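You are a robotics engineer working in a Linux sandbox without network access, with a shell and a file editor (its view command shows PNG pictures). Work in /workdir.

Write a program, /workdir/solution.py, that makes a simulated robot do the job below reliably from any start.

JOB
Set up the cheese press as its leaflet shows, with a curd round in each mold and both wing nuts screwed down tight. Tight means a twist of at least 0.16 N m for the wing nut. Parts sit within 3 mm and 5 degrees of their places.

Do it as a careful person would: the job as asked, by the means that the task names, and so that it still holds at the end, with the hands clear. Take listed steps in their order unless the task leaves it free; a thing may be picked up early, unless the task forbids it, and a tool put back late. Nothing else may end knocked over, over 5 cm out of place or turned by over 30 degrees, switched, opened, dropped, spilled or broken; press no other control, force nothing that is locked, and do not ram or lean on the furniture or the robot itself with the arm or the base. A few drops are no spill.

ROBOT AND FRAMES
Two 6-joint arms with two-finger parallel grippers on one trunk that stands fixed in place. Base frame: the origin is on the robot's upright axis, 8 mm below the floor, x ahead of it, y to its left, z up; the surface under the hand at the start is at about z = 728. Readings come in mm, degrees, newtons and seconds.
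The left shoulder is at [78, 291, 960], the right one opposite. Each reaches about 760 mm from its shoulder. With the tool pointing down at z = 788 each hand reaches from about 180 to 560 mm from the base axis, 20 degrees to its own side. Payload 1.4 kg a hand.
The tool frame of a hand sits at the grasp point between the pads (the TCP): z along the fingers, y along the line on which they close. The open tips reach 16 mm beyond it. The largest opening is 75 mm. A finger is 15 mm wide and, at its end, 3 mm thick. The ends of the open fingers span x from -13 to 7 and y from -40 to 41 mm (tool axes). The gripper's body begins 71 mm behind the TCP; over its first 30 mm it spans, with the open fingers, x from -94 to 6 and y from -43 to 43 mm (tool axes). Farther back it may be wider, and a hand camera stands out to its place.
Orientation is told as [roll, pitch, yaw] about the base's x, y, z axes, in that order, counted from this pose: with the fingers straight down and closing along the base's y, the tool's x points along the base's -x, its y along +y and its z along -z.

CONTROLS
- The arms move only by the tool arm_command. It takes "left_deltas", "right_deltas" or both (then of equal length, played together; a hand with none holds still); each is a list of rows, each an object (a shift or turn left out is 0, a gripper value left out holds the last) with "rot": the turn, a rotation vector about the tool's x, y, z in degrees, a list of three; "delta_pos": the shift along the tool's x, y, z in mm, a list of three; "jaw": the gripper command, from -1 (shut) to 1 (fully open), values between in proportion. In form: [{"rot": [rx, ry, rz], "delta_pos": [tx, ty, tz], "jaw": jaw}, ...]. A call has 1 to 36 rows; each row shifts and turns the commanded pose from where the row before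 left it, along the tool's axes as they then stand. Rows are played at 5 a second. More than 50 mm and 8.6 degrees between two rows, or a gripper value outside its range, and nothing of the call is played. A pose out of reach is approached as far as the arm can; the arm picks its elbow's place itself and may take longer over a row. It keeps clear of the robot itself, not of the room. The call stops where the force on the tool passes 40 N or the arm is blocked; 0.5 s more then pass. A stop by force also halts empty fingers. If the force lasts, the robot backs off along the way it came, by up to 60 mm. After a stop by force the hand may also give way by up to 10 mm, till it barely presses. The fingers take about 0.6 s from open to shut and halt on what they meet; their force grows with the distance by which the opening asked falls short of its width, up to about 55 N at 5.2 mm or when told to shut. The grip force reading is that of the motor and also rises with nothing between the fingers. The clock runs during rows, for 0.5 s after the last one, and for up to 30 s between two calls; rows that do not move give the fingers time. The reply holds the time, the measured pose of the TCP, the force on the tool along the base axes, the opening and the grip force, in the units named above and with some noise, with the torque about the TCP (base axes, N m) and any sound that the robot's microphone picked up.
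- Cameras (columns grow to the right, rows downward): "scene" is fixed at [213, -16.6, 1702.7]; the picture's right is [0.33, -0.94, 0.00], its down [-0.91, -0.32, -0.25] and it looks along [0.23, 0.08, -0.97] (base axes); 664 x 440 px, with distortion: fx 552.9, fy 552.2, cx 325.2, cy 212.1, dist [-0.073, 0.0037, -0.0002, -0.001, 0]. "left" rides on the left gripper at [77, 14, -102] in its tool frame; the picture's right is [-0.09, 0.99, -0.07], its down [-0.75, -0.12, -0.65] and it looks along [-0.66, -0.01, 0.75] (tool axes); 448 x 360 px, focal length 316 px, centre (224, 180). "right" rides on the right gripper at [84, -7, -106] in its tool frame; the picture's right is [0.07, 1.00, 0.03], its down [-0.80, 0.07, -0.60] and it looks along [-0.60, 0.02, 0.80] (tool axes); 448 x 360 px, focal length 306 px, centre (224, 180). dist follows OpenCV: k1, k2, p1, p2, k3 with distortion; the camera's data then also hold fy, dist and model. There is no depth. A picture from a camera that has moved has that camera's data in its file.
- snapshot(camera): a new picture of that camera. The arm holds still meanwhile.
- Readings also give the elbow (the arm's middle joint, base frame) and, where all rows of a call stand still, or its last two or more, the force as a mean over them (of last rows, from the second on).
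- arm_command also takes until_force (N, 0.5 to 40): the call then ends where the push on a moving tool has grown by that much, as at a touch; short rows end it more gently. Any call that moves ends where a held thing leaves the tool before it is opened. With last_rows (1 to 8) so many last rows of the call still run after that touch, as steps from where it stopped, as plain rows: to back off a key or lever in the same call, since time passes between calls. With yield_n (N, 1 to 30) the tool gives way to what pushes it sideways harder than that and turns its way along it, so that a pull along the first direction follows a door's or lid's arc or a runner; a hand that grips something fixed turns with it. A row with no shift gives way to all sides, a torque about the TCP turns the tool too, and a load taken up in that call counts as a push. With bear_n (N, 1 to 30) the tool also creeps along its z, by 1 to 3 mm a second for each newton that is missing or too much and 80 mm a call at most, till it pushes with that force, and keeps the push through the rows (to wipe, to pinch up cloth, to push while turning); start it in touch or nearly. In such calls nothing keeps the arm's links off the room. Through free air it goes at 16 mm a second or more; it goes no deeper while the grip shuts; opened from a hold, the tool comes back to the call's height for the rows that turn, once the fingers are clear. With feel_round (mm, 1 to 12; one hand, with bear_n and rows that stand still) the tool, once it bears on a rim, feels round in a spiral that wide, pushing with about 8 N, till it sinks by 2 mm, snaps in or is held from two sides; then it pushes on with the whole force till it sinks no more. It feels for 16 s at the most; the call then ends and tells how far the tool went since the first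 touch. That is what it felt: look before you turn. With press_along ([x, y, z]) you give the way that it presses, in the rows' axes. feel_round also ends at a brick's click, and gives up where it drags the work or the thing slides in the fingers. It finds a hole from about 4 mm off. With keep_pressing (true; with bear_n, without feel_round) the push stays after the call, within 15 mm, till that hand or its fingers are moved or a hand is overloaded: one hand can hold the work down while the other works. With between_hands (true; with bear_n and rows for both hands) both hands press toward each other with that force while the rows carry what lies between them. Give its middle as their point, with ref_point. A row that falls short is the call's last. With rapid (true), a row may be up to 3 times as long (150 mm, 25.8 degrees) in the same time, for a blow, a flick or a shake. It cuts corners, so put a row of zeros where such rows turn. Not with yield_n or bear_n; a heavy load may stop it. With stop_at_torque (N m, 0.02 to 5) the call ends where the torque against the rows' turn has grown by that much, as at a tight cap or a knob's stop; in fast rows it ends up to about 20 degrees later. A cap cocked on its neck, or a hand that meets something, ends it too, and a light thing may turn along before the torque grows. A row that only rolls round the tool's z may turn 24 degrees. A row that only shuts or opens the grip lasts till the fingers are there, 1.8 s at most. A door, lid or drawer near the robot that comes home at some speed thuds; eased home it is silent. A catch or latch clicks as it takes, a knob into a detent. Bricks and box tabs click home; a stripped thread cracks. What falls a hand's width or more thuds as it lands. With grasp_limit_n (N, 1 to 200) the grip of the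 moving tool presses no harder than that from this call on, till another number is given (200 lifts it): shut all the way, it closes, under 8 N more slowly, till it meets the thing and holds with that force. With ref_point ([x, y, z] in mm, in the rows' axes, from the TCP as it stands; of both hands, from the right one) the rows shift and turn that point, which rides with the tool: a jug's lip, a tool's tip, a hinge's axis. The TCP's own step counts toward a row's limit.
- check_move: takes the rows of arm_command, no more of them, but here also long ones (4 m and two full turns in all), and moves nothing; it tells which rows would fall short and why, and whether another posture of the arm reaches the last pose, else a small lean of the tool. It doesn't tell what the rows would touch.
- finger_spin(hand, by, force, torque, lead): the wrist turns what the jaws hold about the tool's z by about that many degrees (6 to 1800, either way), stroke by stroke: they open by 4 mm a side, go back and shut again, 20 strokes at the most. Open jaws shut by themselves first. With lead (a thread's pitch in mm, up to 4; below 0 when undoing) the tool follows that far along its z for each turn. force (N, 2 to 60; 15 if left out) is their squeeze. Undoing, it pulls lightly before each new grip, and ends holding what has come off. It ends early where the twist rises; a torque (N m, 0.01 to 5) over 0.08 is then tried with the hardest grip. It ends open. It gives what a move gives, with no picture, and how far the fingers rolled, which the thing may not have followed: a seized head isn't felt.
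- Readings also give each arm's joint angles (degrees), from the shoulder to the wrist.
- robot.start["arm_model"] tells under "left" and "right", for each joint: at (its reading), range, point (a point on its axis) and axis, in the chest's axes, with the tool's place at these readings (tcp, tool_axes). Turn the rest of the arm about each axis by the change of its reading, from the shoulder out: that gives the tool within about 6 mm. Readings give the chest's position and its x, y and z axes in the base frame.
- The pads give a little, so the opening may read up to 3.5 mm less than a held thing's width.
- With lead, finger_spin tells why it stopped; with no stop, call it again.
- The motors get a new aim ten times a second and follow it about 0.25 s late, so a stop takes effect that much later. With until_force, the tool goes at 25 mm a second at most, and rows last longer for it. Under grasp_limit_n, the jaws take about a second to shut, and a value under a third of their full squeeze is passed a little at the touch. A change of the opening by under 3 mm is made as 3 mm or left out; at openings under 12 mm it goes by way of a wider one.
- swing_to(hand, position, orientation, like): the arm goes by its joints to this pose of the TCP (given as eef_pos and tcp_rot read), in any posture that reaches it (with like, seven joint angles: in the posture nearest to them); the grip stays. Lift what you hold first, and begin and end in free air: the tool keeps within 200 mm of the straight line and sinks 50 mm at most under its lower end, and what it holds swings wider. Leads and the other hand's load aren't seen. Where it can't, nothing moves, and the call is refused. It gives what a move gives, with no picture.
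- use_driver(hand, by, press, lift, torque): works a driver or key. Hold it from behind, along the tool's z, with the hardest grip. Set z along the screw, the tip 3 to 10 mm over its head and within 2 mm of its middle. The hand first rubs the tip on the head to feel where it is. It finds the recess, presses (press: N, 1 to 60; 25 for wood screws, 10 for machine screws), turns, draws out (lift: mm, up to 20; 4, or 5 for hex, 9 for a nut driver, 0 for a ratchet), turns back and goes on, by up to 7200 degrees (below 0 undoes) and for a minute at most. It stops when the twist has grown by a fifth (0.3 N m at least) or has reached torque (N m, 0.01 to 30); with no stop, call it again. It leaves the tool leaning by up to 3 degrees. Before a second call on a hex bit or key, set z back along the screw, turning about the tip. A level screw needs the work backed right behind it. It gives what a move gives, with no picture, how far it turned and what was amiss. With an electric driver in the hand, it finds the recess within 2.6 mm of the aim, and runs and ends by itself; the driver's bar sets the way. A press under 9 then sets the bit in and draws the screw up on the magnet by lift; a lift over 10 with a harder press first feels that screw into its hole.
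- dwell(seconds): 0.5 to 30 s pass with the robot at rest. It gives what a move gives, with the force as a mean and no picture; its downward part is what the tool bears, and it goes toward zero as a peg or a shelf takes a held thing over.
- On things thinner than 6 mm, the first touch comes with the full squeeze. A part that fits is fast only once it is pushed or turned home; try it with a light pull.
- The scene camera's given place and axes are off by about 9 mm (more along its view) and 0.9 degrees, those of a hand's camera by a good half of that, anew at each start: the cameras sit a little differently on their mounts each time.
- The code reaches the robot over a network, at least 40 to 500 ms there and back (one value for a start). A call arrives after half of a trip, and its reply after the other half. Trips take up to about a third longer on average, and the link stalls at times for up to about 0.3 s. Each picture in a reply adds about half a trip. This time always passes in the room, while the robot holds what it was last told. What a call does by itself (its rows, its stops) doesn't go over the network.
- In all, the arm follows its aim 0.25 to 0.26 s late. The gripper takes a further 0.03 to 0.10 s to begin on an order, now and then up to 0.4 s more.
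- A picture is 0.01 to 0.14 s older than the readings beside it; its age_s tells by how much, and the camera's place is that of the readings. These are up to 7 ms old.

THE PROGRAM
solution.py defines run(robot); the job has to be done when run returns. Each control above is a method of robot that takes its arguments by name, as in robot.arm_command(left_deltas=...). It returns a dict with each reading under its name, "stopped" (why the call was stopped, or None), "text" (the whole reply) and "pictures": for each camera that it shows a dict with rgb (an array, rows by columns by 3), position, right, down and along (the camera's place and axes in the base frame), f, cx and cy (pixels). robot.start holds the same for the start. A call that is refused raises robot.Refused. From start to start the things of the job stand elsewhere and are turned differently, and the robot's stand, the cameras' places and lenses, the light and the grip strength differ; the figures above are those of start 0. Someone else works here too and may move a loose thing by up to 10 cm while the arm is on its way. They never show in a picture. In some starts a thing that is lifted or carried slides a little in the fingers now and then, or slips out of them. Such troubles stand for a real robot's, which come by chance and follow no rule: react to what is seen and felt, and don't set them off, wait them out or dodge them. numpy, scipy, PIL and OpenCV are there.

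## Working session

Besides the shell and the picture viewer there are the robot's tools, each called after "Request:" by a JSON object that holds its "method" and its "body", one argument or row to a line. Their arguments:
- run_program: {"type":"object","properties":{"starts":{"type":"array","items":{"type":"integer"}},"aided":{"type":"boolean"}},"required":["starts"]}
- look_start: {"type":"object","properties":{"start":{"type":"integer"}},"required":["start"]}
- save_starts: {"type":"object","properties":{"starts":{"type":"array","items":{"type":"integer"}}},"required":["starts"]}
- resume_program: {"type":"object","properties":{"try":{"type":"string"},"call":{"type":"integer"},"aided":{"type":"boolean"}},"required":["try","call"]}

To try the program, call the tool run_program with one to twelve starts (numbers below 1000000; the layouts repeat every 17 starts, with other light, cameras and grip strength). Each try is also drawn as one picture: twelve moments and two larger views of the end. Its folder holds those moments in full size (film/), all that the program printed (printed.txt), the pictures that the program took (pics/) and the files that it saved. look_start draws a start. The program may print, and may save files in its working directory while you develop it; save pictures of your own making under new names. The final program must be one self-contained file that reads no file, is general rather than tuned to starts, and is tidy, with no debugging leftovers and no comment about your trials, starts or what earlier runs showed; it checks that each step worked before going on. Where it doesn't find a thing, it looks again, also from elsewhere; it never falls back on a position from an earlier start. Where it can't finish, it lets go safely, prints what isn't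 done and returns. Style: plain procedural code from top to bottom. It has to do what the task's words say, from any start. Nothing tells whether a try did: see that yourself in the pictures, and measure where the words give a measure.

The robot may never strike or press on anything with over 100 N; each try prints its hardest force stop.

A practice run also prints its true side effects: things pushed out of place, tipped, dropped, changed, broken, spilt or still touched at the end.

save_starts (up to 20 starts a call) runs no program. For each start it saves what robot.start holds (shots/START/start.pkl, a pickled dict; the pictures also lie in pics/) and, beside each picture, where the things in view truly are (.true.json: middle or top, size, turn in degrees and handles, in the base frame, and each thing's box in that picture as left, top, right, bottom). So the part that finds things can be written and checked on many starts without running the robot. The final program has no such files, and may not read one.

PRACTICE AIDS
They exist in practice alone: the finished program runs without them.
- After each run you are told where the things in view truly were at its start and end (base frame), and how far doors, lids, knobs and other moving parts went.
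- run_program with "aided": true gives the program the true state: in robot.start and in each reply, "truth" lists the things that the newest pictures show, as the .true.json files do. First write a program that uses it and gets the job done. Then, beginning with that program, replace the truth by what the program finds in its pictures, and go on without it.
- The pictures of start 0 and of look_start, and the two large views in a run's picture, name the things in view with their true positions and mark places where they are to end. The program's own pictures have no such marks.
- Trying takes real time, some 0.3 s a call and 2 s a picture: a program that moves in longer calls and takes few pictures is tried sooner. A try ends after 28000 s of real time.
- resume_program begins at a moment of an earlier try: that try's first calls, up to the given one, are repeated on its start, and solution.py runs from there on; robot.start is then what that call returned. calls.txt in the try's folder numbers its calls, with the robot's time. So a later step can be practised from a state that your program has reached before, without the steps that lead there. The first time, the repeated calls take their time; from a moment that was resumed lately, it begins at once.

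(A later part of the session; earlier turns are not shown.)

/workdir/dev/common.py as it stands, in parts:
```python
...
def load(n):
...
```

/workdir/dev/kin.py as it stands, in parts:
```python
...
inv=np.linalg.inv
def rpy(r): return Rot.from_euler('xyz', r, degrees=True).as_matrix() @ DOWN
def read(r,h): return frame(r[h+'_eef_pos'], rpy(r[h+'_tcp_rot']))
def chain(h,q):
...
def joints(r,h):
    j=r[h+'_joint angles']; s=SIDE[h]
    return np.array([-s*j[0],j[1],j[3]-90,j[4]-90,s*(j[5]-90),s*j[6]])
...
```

View /workdir/dev/v.png

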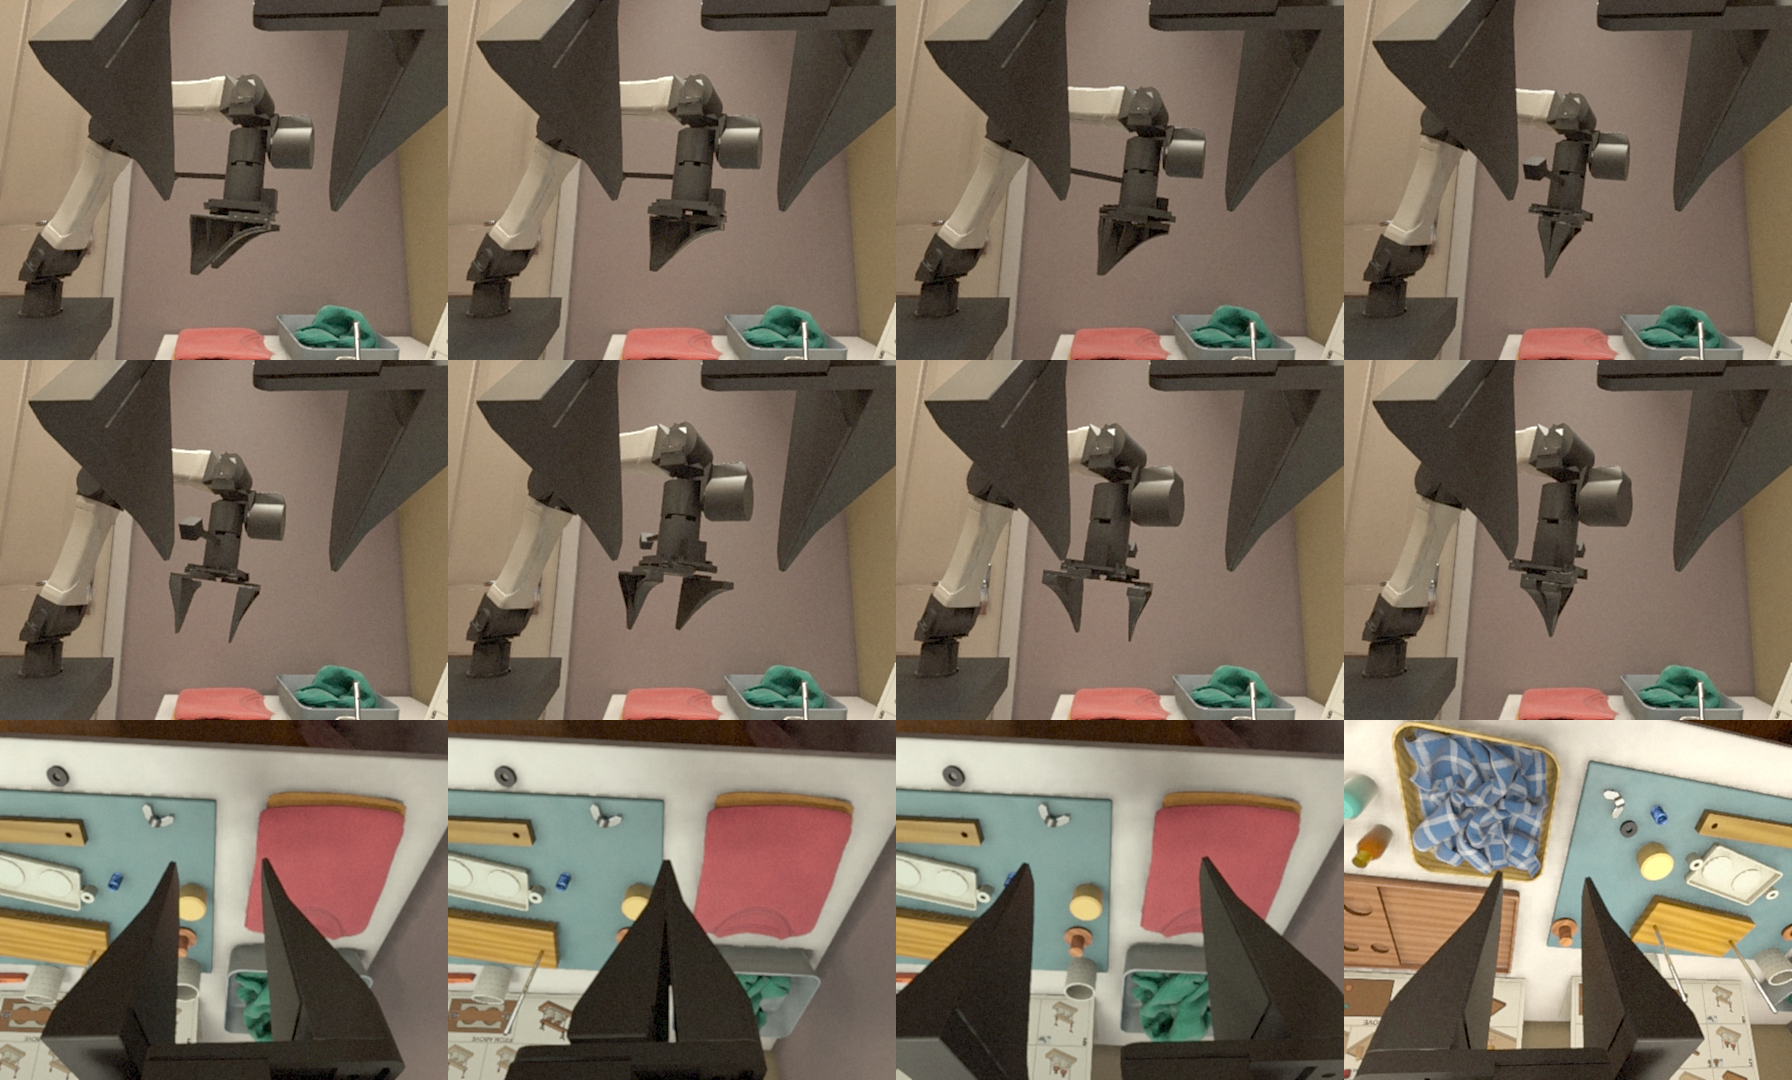

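```bash
cd /workdir/dev; python3 -c "
import pickle,cv2,numpy as np
L=pickle.load(open('../runs/008_start15/log.pkl','rb'))
I=[cv2.resize(e['pic']['rgb'][10:190,140:320,::-1][::-1,::-1],None,fx=2.4,fy=2.4,interpolation=cv2.INTER_CUBIC) for e in L[34:]]
cv2.imwrite('v.png',(255*(np.vstack([np.hstack(I[i:i+4]) for i in (0,4,8)])/255.)**.8).astype(np.uint8))
"
```

```text
(no output)
```

View /workdir/dev/v.png

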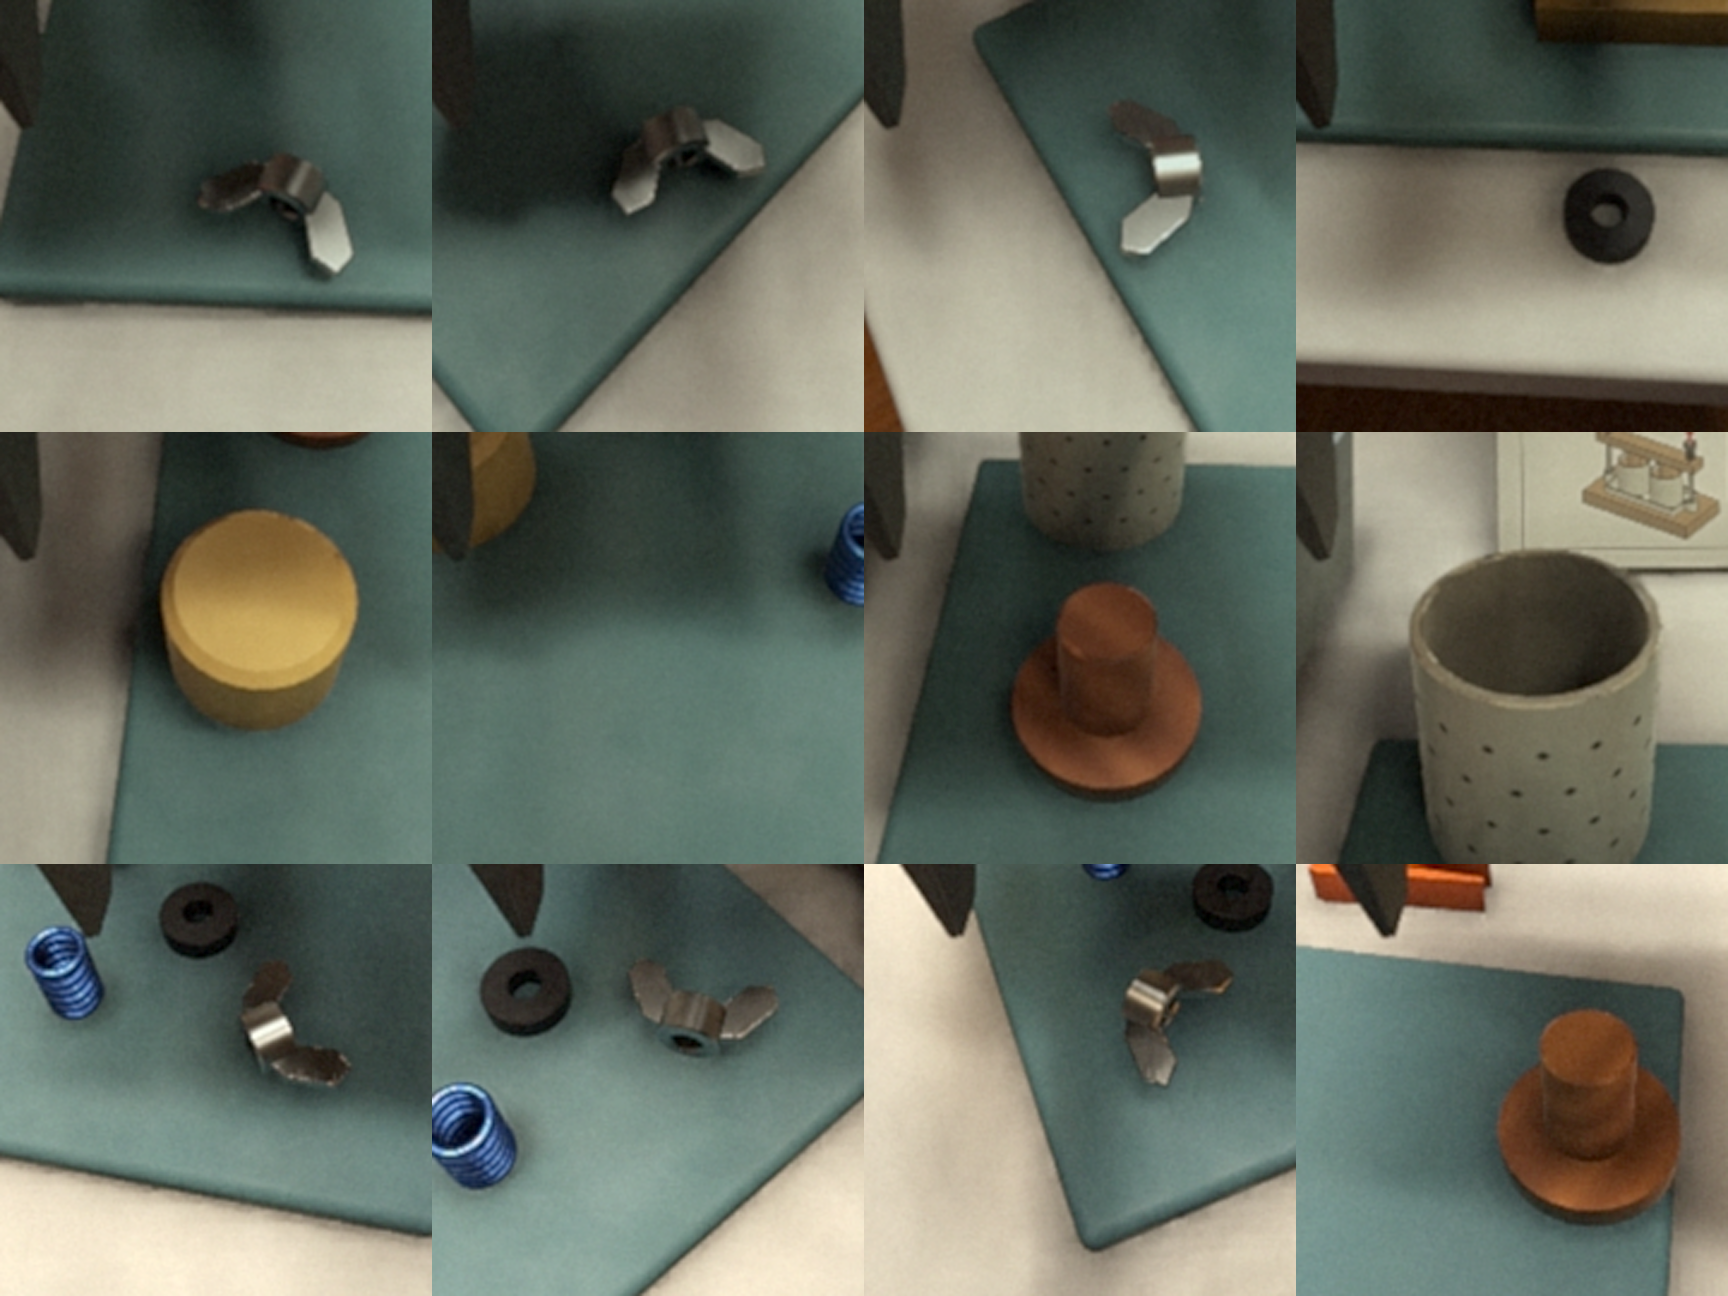

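```bash
mkdir -p /workdir/src; cd /workdir/src; cat > p1_kin.py <<'E'
"""Sets up the cheese press: pan, curds, molds, followers, bar, springs, washers, wing nuts.

Lengths are in mm, angles in degrees; poses are 4 x 4 matrices in the robot's base frame.
"""
import itertools

import cv2
import numpy as np
from numpy.linalg import inv, norm
from scipy import ndimage
from scipy.linalg import block_diag

# ---------------------------------------------------------------- geometry

X, Y, Z = np.eye(3)
DOWN = np.diag([-1.0, 1.0, -1.0])


def turn(vector):
    return cv2.Rodrigues(np.radians(np.asarray(vector, float)))[0]


def turn_of(rotation):
    return np.degrees(cv2.Rodrigues(np.ascontiguousarray(rotation))[0].ravel())


def frame(place=(0, 0, 0), rotation=np.eye(3)):
    pose = np.eye(4)
    pose[:3, :3], pose[:3, 3] = rotation, place
    return pose


def carry(pose, points):
    return points @ np.swapaxes(pose[..., :3, :3], -1, -2) + pose[..., None, :3, 3]


def point(pose, local):
    return pose[:3, :3] @ local + pose[:3, 3]


def unit(vectors):
    return vectors / np.maximum(norm(vectors, axis=-1, keepdims=True), 1e-9)


def cross(a, b):
    return a[..., [1, 2, 0]] * b[..., [2, 0, 1]] - a[..., [2, 0, 1]] * b[..., [1, 2, 0]]


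def dot(a, b):
    return np.einsum('...i,...i->...', a, b)


def heading(vector):
    return np.degrees(np.arctan2(vector[1], vector[0]))


def tilt(pose):
    return np.degrees(np.arccos(np.clip(pose[2, 2], -1, 1)))


def wrap(angle, period=360):
    return (angle + period / 2) % period - period / 2


# ---------------------------------------------------------------- the arms' kinematics

HANDS = ('left', 'right')
OTHER = {'left': 'right', 'right': 'left'}
SIDE = {'left': 1, 'right': -1}
JOINT_AXES = (2, 1, 1, 1, 0, 2)
LINKS = np.array([[20, 0, 0], [0, 0, 264], [245, 0, 60], [0, 0, -74], [0, 0, 0], [-44, 0, -166.3]])
LOWEST = np.array([-148, -88, -88, -178, -88, -118])
HIGHEST = np.array([148, 118, 85, -2, 88, 118])
LINK_MASSES = np.array([0, 1.47, 0.98, 0.47, 0.4, 0.7])
LINK_CENTRES = np.array([[0, 0, 0], [0, 0, 132], [120, 0, 54], [0, 0, -55], [0, 0, -5], [0, 0, -70]])
GEAR_LAG = np.array([0.09, 0.05, 0.04, 0.05, 0.06, 0.09])
# What an arm's calibration holds: joint zeros (6), the camera's shift and turn on its bracket
# (6), and the flex per N m (6) and play (6) of the joints under the arm's weight.
CALIBRATION = np.r_[0, .15, .5, 0, 0, 0, np.zeros(6), 0, .045, .03, .28, .6, 0, 0, .07, .06, .12, .1, 0]
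CALIBRATION_SPREAD = np.r_[1.2, .5, .5, 3, 3, 3, 4, 4, 8, .35, .35, .35,
                           1e-3, .015, .02, .1, .3, 1e-3, 1e-3, .02, .02, .05, .04, 1e-3]
JOINT_SCATTER = np.array([0.1, 0.04, 0.04, 0.05, 0.08, 0.12])

ARMS = {}
WORLD = {}


def shoulder(hand):
    return np.array([60, 300 * SIDE[hand], 960.1])


def chain(hand, angles):
    """The poses of the six links and of the tool, for one or many sets of joint angles."""
    angles = np.radians(angles)
    pose, poses = frame(shoulder(hand)), []
    for joint, axis in enumerate(JOINT_AXES):
        a, b = (axis + 1) % 3, (axis + 2) % 3
        step = np.zeros(angles.shape[:-1] + (4, 4)) + np.eye(4)
        step[..., a, a] = step[..., b, b] = np.cos(angles[..., joint])
        step[..., b, a] = np.sin(angles[..., joint])
        step[..., a, b] = -step[..., b, a]
        poses.append(pose @ step)
        pose = poses[-1] @ frame(LINKS[joint])
    return poses + [pose @ frame(rotation=DOWN)]


def forward(hand, angles):
    return chain(hand, angles)[-1]


def inverse(hand, tool):
    """The joint angles for one or many tool poses; NaN where the arm is too short."""
    rotation = tool[..., :3, :3] @ DOWN
    wrist = tool[..., :3, 3] - rotation @ LINKS[5] - shoulder(hand)
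    swing = np.arctan2(wrist[..., 1], wrist[..., 0])
    c, s = np.cos(swing)[..., None], np.sin(swing)[..., None]
    out = c * rotation[..., 0, :] + s * rotation[..., 1, :]
    across = c * rotation[..., 1, :] - s * rotation[..., 0, :]
    pitch = np.arctan2(out[..., 2], rotation[..., 2, 2])
    x = np.hypot(wrist[..., 0], wrist[..., 1]) - LINKS[0, 0] - LINKS[3, 2] * np.sin(pitch)
    z = wrist[..., 2] - LINKS[3, 2] * np.cos(pitch)
    upper, fore = norm(LINKS[1]), norm(LINKS[2])
    cosine = (x * x + z * z - upper ** 2 - fore ** 2) / (2 * upper * fore)
    bend = np.arccos(np.where(abs(cosine) <= 1, cosine, np.nan))
    lift = np.arctan2(x, z) - np.arctan2(fore * np.sin(bend), upper + fore * cosine)
    elbow = bend - np.arctan2(LINKS[2, 0], LINKS[2, 2])
    return np.degrees(np.stack([swing, lift, elbow, pitch - lift - elbow,
                                -np.arcsin(np.clip(across[..., 2], -1, 1)),
                                np.arctan2(across[..., 0], across[..., 1])], -1))


def jacobian(links, place):
    """Shift of a point on the tool (mm) and turn of the tool (degrees) per degree of each joint."""
    axes = np.array([link[:3, axis] for link, axis in zip(links, JOINT_AXES)])
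    arms = place - np.array([link[:3, 3] for link in links[:6]])
    return np.vstack([np.radians(cross(axes, arms)).T, axes.T])


def joint_error_terms(hand, angles):
    """The matrix that turns a calibration into true minus read joint angles at this posture."""
    links = chain(hand, angles)
    torque = np.zeros(6)
    for k in range(1, 6):
        rise = jacobian(links, point(links[k], LINK_CENTRES[k]))[2, :k + 1]
        torque[:k + 1] -= 9.81e-3 * LINK_MASSES[k] * np.degrees(rise)
    return np.hstack([np.eye(6), np.zeros((6, 6)), np.diag(torque), np.diag(np.tanh(torque / 0.05))])


def true_angles(hand, read, way=0):
    return read + joint_error_terms(hand, read) @ ARMS[hand]['calibration'] - GEAR_LAG * way


def motor_angles(hand, true):
    guess = true - ARMS[hand]['calibration'][:6]
    return guess + true - true_angles(hand, guess)


def read_pose(reply, hand):
    roll, pitch, yaw = reply[hand + '_tcp_rot']
    return frame(reply[hand + '_eef_pos'], turn(Z * yaw) @ turn(Y * pitch) @ turn(X * roll) @ DOWN)


def read_angles(reply, hand):
    """The motors' angles, made finer than their rounding with the help of the tool's reading."""
    j, side = reply[hand + '_joint angles'], SIDE[hand]
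    angles = np.array([-side * j[0], j[1], j[3] - 90, j[4] - 90, side * (j[5] - 90), side * j[6]])
    links = chain(hand, angles)
    place = links[-1][:3, 3]
    slope = jacobian(links, place)[:3]
    return angles + slope.T @ np.linalg.solve(slope @ slope.T + 4 * np.eye(3),
                                              reply[hand + '_eef_pos'] - place)


E
cat > p2_cam.py <<'E'
# ---------------------------------------------------------------- pictures and calibration

# The corners of the finger on the +y side, with y counted from its pad, as two convex pieces.
FINGER_TIP = np.array([4.0, 1.5, 16.0])
FINGER_PIECES = [np.array([[7, 0, 16], [0, 0, 16], [7, 3, 16], [0, 3, 16]], float)]
SLIDE = np.array(list(itertools.product((-94, 6), (-43, 43), (-71, -86))), float)


def camera_pose(picture):
    u, _, v = np.linalg.svd(np.array([picture['right'], picture['down'], picture['along']]).T)
    return frame(picture['position'], u @ v)


def project(view, points):
    local = (points - view['pose'][:3, 3]) @ view['pose'][:3, :3]
    depth = np.maximum(local[..., 2], 1)
    return local[..., :2] / depth[..., None] * view['f'] + view['centre'], depth


def rays(view, pixels):
    flat = (np.asarray(pixels, float) - view['centre']) / view['f']
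    return unit(np.c_[flat, np.ones(len(flat))]) @ view['pose'][:3, :3].T


def sample(image, pixels):
    """The image's values at an array (rows, columns, 2) of places; zero outside of it."""
    return cv2.remap(image, pixels.astype(np.float32), None, cv2.INTER_LINEAR)


def mount(hand):
    fix = ARMS[hand]['calibration']
    return ARMS[hand]['mount'] @ frame(fix[6:9], turn(fix[9:12]))


def locate_camera(view):
    links = chain(view['hand'], true_angles(view['hand'], view['angles'], view['way']) + view['slack'])
    view['tool'] = links[-1]
    view['pose'] = links[-1] @ mount(view['hand'])
    view['jacobian'] = jacobian(links, view['pose'][:3, 3])


def make_view(hand, picture, angles, way, width):
    exact = inverse(hand, camera_pose(picture) @ inv(ARMS[hand]['mount']))
    view = dict(hand=hand, rgb=np.asarray(picture['rgb'], np.uint8), f=picture['f'],
                centre=np.array([picture['cx'], picture['cy']]) - 0.5, way=way, width=width,
                angles=exact if abs(exact - angles).max() < 3 else angles, slack=np.zeros(6))
    locate_camera(view)
    return view


def finger_tips(views):
    """Where the two open finger tips show in a hand's pictures, and the mask of the gripper."""
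    stack = np.array([view['rgb'].max(2) for view in views], np.float32)
    light = cv2.GaussianBlur(np.sort(stack, 0)[len(views) // 3:].mean(0), (0, 0), 0.6)
    level = cv2.threshold(light.astype(np.uint8), 0, 255, cv2.THRESH_OTSU)[0]
    labels, _ = ndimage.label(light < level)
    gripper = np.isin(labels, labels[-40:][labels[-40:] > 0])
    fine = cv2.resize(light, None, fx=4, fy=4, interpolation=cv2.INTER_CUBIC) < level
    fine &= np.kron(ndimage.binary_dilation(gripper), np.ones((4, 4), bool))
    dark = (np.argwhere(fine)[:, ::-1] - 1.5) / 4
    view, tips = views[0], []
    for side in (1, -1):
        tip = (FINGER_TIP + Y * view['width'] / 2) * [1, side, 1]
        guess, back = project(view, carry(view['tool'], np.array([tip, tip + [-8, 3 * side, -20]])))[0]
        near = dark[norm(dark - guess, axis=1) < 60]
        reach = (near - guess) @ unit(guess - back)
        if len(near):
            tips.append((tip, near[reach > reach.max() - 3].mean(0)))
    return tips, gripper


def match_features(views, gap, ratio):
    """Pairs of like features in two pictures whose rays pass within gap of each other."""
    pairs = []
    for (i, a), (j, b) in itertools.combinations(enumerate(views), 2):
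        if min(len(a['spots']), len(b['spots'])) < 5:
            continue
        likeness = a['looks'] @ b['looks'].T
        first, second = np.arange(len(likeness)), likeness.argmax(1)
        rival, best = np.partition(likeness, -2, axis=1)[:, -2:].T
        ray_a, ray_b = rays(a, a['spots']), rays(b, b['spots'][second])
        between, normal = b['pose'][:3, 3] - a['pose'][:3, 3], cross(ray_a, ray_b)
        far = dot(cross(between, ray_b), normal) / np.maximum(dot(normal, normal), 1e-9)
        good = ((likeness.argmax(0)[second] == first) & (1 - best < ratio ** 2 * (1 - rival))
                & (abs(unit(normal) @ between) < gap) & (far > 80))
        if good.sum() >= 4:
            pairs.append((i, j, a['spots'][good], b['spots'][second[good]]))
    return pairs


def adjust_calibration(views, pairs, tips, tolerance):
    """One least squares step that brings matched rays together and the finger tips into place."""
    size = len(CALIBRATION)
    spread = np.r_[CALIBRATION_SPREAD, CALIBRATION_SPREAD, np.tile(JOINT_SCATTER, len(views))]
    state = np.concatenate([ARMS[hand]['calibration'] - CALIBRATION for hand in HANDS]
                           + [view['slack'] for view in views])
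    curvature, pull = np.diag(spread ** -2), state / spread ** 2
    motion = np.zeros((len(views), 6, len(state)))
    for k, view in enumerate(views):
        at = size * HANDS.index(view['hand'])
        motion[k, :, at:at + size] = view['jacobian'] @ joint_error_terms(view['hand'], view['angles'])
        motion[k, :, at + 6:at + 12] = np.kron(np.eye(2), view['pose'][:3, :3])
        motion[k, :, 2 * size + 6 * k:2 * size + 6 * k + 6] = view['jacobian']
    agreeing = 0
    for i, j, spots_a, spots_b in pairs:
        a, b = rays(views[i], spots_a), rays(views[j], spots_b)
        between, normal = views[i]['pose'][:3, 3] - views[j]['pose'][:3, 3], cross(a, b)
        turn_a, turn_b = cross(a, cross(b, between)), cross(b, cross(between, a))
        pixels = views[i]['f'] / np.sqrt(dot(turn_a, turn_a) + dot(turn_b, turn_b))
        miss = normal @ between * pixels
        shift = normal - np.outer(normal @ between, between) / (between @ between)
        slope = np.c_[shift, np.radians(turn_a), -shift, np.radians(turn_b)] * pixels[:, None]
        weighted = slope.T * 4 / tolerance ** 2 / (1 + (miss / tolerance) ** 2) ** 2
        both = np.vstack([motion[i], motion[j]])
        curvature += both.T @ (weighted @ slope) @ both
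        pull += both.T @ (weighted @ miss)
        agreeing += (abs(miss) < 1).sum()
    for k, tip, pixel in tips:
        view = views[k]
        local = point(inv(mount(view['hand'])), tip)
        lens = np.c_[np.eye(2), -local[:2] / local[2]] * view['f'] / local[2]
        slope = np.zeros((2, len(state)))
        at = size * HANDS.index(view['hand'])
        slope[:, at + 6:at + 12] = np.c_[-lens, np.radians(cross(lens, local))]
        curvature += slope.T @ slope * 2
        pull += slope.T @ (local[:2] / local[2] * view['f'] + view['centre'] - pixel) * 2
    state -= np.linalg.solve(curvature, pull)
    for k, hand in enumerate(HANDS):
        ARMS[hand]['calibration'] = CALIBRATION + state[k * size:(k + 1) * size]
    for view, slack in zip(views, state[2 * size:].reshape(-1, 6)):
        view['slack'] = slack
        locate_camera(view)
    return agreeing


def calibrate(views):
    """Finds the joints' zeros and the cameras' mounts from overlapping pictures of the room."""
    sift, tips = cv2.SIFT_create(900, 3, 0.01), []
    for hand in HANDS:
        own = [k for k, view in enumerate(views) if view['hand'] == hand]
        found, gripper = finger_tips([views[k] for k in own])
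        tips += [(own[0], tip, pixel) for tip, pixel in found]
        room = (~ndimage.binary_dilation(gripper, iterations=5)).astype(np.uint8)
        for k in own:
            spots, looks = sift.detectAndCompute(cv2.cvtColor(views[k]['rgb'], cv2.COLOR_RGB2GRAY), room)
            views[k]['spots'] = np.array([spot.pt for spot in spots]) - 0.25
            views[k]['looks'] = np.sqrt(looks / looks.sum(1, keepdims=True)) if spots else None
    for gap, ratio, tolerances in ((60, 0.75, (40, 30, 20, 14, 10, 7, 5, 3, 2)),
                                   (6, 0.9, (3, 2, 1.5, 1, 1, 1))):
        pairs = match_features(views, gap, ratio)
        for tolerance in tolerances:
            agreeing = adjust_calibration(views, pairs, tips, tolerance)
    return agreeing


E
cd ../dev; cat > lib.py <<'E'
import glob,os,pickle,time,sys
os.environ.setdefault('OPENBLAS_NUM_THREADS','1')
for _f in sorted(glob.glob('/workdir/src/p*.py')): exec(compile(open(_f).read(),_f,'exec'))
np.set_printoptions(precision=2,suppress=True,linewidth=200)
def oldlog(run,n):
    L=[e for e in pickle.load(open(f'/workdir/runs/{run}_start{n}/log.pkl','rb')) if e['h']!='scene']
    s=pickle.load(open(f'/workdir/shots/{n}/start.pkl','rb'))
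    for h in HANDS: ARMS[h]=dict(calibration=CALIBRATION.copy(),mount=inv(forward(h,read_angles(s,h)))@camera_pose(s['pictures'][h]))
    V=[]
    for e in L:
        q=read_angles(e['r'],e['h']); v=make_view(e['h'],e['pic'],q,np.tanh((e['q']-q)/.2),e['r'][e['h']+'_grip_width']); v['tag']=e.get('tag','cal'); v['e']=e; V.append(v)
    return V
def grid(ims,cols,name='/workdir/dev/v.png',gamma=.8):
    ims=list(ims)
    while len(ims)%cols: ims.append(ims[0]*0)
    im=np.vstack([np.hstack(ims[i:i+cols]) for i in range(0,len(ims),cols)])
    cv2.imwrite(name,(255*(np.clip(im,0,255)/255.)**gamma).astype(np.uint8)[...,::-1])
E
cat > t1.py <<'E'
import lib
from lib import *
adj=lib.adjust_calibration
lib.adjust_calibration=lambda v,p,t,tol: adj(v,p,[],tol)
for n in (1,7,12,15):
    V=oldlog('007',n); t=time.time(); print(n,calibrate(V),time.time()-t)
    for h in HANDS:
        vs=[v for v in V if v['hand']==h]; tips,g=finger_tips(vs); v=dict(vs[0]); v['pose']=mount(h)
        r=rays(v,[t[1] for t in tips]); c=v['pose'][:3,3]
        d=np.linalg.lstsq(np.c_[r[0],-r[1]],[0,78,0],rcond=None)[0]
        print('  ',ARMS[h]['calibration'][:12],c+r[0]*d[0],c+r[1]*d[1])
E
python3 t1.py
```

```text
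1 16736 7.110985040664673
   [ 0.29  0.29  0.64 -1.5  -2.16  1.55 12.03 -2.04 12.66  0.4   0.31 -0.02] [ 3.52 39.29 15.69] [  3.55 -38.71  15.71]
   [-0.95  0.3   0.7  -0.23  1.07 -1.03 -1.47  1.68  1.27 -0.37 -0.56 -0.4 ] [ 3.75 38.98 15.19] [  4.33 -39.02  15.57]
7 15606 6.237709045410156
   [ 1.13 -0.03  0.73 -1.98 -2.05 -2.   -1.    0.42  1.37 -0.08  0.29  0.26] [ 4.71 38.94 15.2 ] [  4.37 -39.06  14.97]
   [ 0.09  0.34  0.23 -2.61  1.47  0.5   2.14  3.08  1.19  0.27  0.03 -0.06] [ 4.63 39.28 14.93] [  4.71 -38.72  14.97]
12 12337 4.890276908874512
   [ 0.1  -0.08  0.14 -1.09 -5.54 -2.76  0.08 -2.71 -4.71 -0.32  0.22  0.24] [21.72 32.84 -8.16] [ 37.36 -40.54   1.57]
   [ -1.85   0.3    0.62   2.77  -1.65  -4.08   1.79   1.84 -11.78   0.15   0.26   0.2 ] [ 4.95 39.66 14.85] [  5.04 -38.34  14.91]
15 16002 6.262290716171265
   [ 1.63 -0.2   0.42  4.94 -0.77 -1.2   0.15 -0.89 10.2   0.14  0.28  0.26] [ 4.44 38.95 16.  ] [  4.51 -39.05  16.05]
   [ 1.63  0.28  0.03  1.36  0.04 -2.11  2.32  0.5   9.62 -0.12  0.32  0.23] [ 4.77 39.01 14.34] [  5.06 -38.99  14.53]
```

```bash
cd /workdir/dev; python3 - <<'E'
import re
f='../src/p2_cam.py'; s=open(f).read()
a=s.index('# The corners of the finger'); b=s.index('SLIDE =')
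s=s[:a]+'''# Cross-sections of the finger on the +y side: z, least and most x, y of its pad and of its back.
FINGER = np.array([[16, 0, 6.5, 0, 2.5], [0, -12, 6, 0.3, 8], [-20, -27, 5.5, 0.8, 16],
                   [-40, -50, 5, 1.5, 23], [-60, -90, 4.5, 2, 28]])
FINGER_TIP = np.array([4.5, 1.5, 15.2])
'''+s[b:]
s=s.replace("np.sort(stack, 0)[len(views) // 3:].mean(0)","np.sort(stack, 0)[-max(len(views) // 2, 1):].mean(0)")
s=s.replace('''def camera_pose(''','''def finger_sections(width):
    """The corners of the fingers' cross-sections: side, section, corner, xyz."""
    z, least, most, pad, back = FINGER.T
    corners = np.array([[most, pad, z], [most - back / 8, back, z], [least, pad + 2 + back / 5, z],
                        [least, pad, z]]).transpose(2, 0, 1) + Y * width / 2
    return np.array([corners, corners * [1, -1, 1]])


def camera_pose(''',1)
open(f,'w').write(s)
E
cat > t2.py <<'E'
from lib import *
V=oldlog('008',15); t=time.time(); print(calibrate([v for v in V if v['tag']=='cal']),time.time()-t)
for h in HANDS: print(ARMS[h]['calibration'][:12])
for v in V: locate_camera(v)
A=[v['tool'][:3,3] for v in V[34:]]
cal={h:ARMS[h]['calibration'] for h in HANDS}
V7=oldlog('007',15); calibrate(V7+[v for v in V if v['tag']=='cal'])
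for h in HANDS: print(ARMS[h]['calibration'][:12])
for v in V: locate_camera(v)
print((np.array(A)-[v['tool'][:3,3] for v in V[34:]]).T)
for v in V+V7: v.pop('looks',0)
pickle.dump((V,V7,ARMS),open('v15.pkl','wb'))
E
python3 t2.py; cat > t3.py <<'E'
from lib import *
V,V7,A=pickle.load(open('v15.pkl','rb')); ARMS.update(A)
def draw(v,T,w,box,k):
    x0,y0,x1,y1=box; im=cv2.resize(v['rgb'][y0:y1,x0:x1],None,fx=k,fy=k,interpolation=cv2.INTER_CUBIC)
    P=lambda p:((project(v,carry(T,p))[0]-[x0,y0]+.5)*k-.5).round().astype(np.int32)
    for s in finger_sections(w):
        for j in range(4): cv2.polylines(im,[P(s[:,j])],False,[(255,0,0),(0,255,0),(0,80,255),(255,255,0)][j])
        for c in s: cv2.polylines(im,[P(c)],True,(80,80,80))
    for z in (0,1): cv2.polylines(im,[P(SLIDE[z::2][[0,1,3,2]])],True,(255,0,255))
    return im
I=[]
for i in (26,27,30,31,32,33):
    v=V[i]; r=v['e']['r']; T=forward('left',true_angles('left',read_angles(r,'left')))
    I.append(draw(v,T,r['left_grip_width'],(150,70,300,190),3)[::-1,::-1][:,:448])
for i in (10,11,12,23,24,25): I.append(draw(V[i],V[i]['tool'],V[i]['width'],(0,0,448,360),1))
grid(I,4,gamma=.55)
E
python3 t3.py
```

```text
3609 1.6113932132720947
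[ 1.48 -0.37  0.3   5.13 -0.93 -1.17  0.33 -0.72  9.22  0.    0.24  0.27]
[ 1.51 -0.45 -0.22  2.07  0.04 -2.16  2.26  0.36 10.05 -0.21  0.3   0.29]
[ 1.66 -0.32  0.5   4.8  -0.8  -1.25  0.15 -0.72  9.57  0.1   0.28  0.27]
[ 1.56  0.04  0.12  1.38  0.09 -2.05  2.15  0.52  9.87 -0.16  0.33  0.26]
[[-0.19 -0.28 -0.1  -0.65 -0.26 -0.45 -0.47 -0.54 -0.02  0.2  -0.01 -1.09]
 [-1.2  -1.18 -1.14 -1.04 -1.55 -1.43 -1.82 -2.08 -0.29 -0.25 -0.31 -0.54]
 [ 1.13  1.05  1.09  1.15  1.39  1.37  1.4   1.37  2.49  2.34  2.47  2.57]]
```

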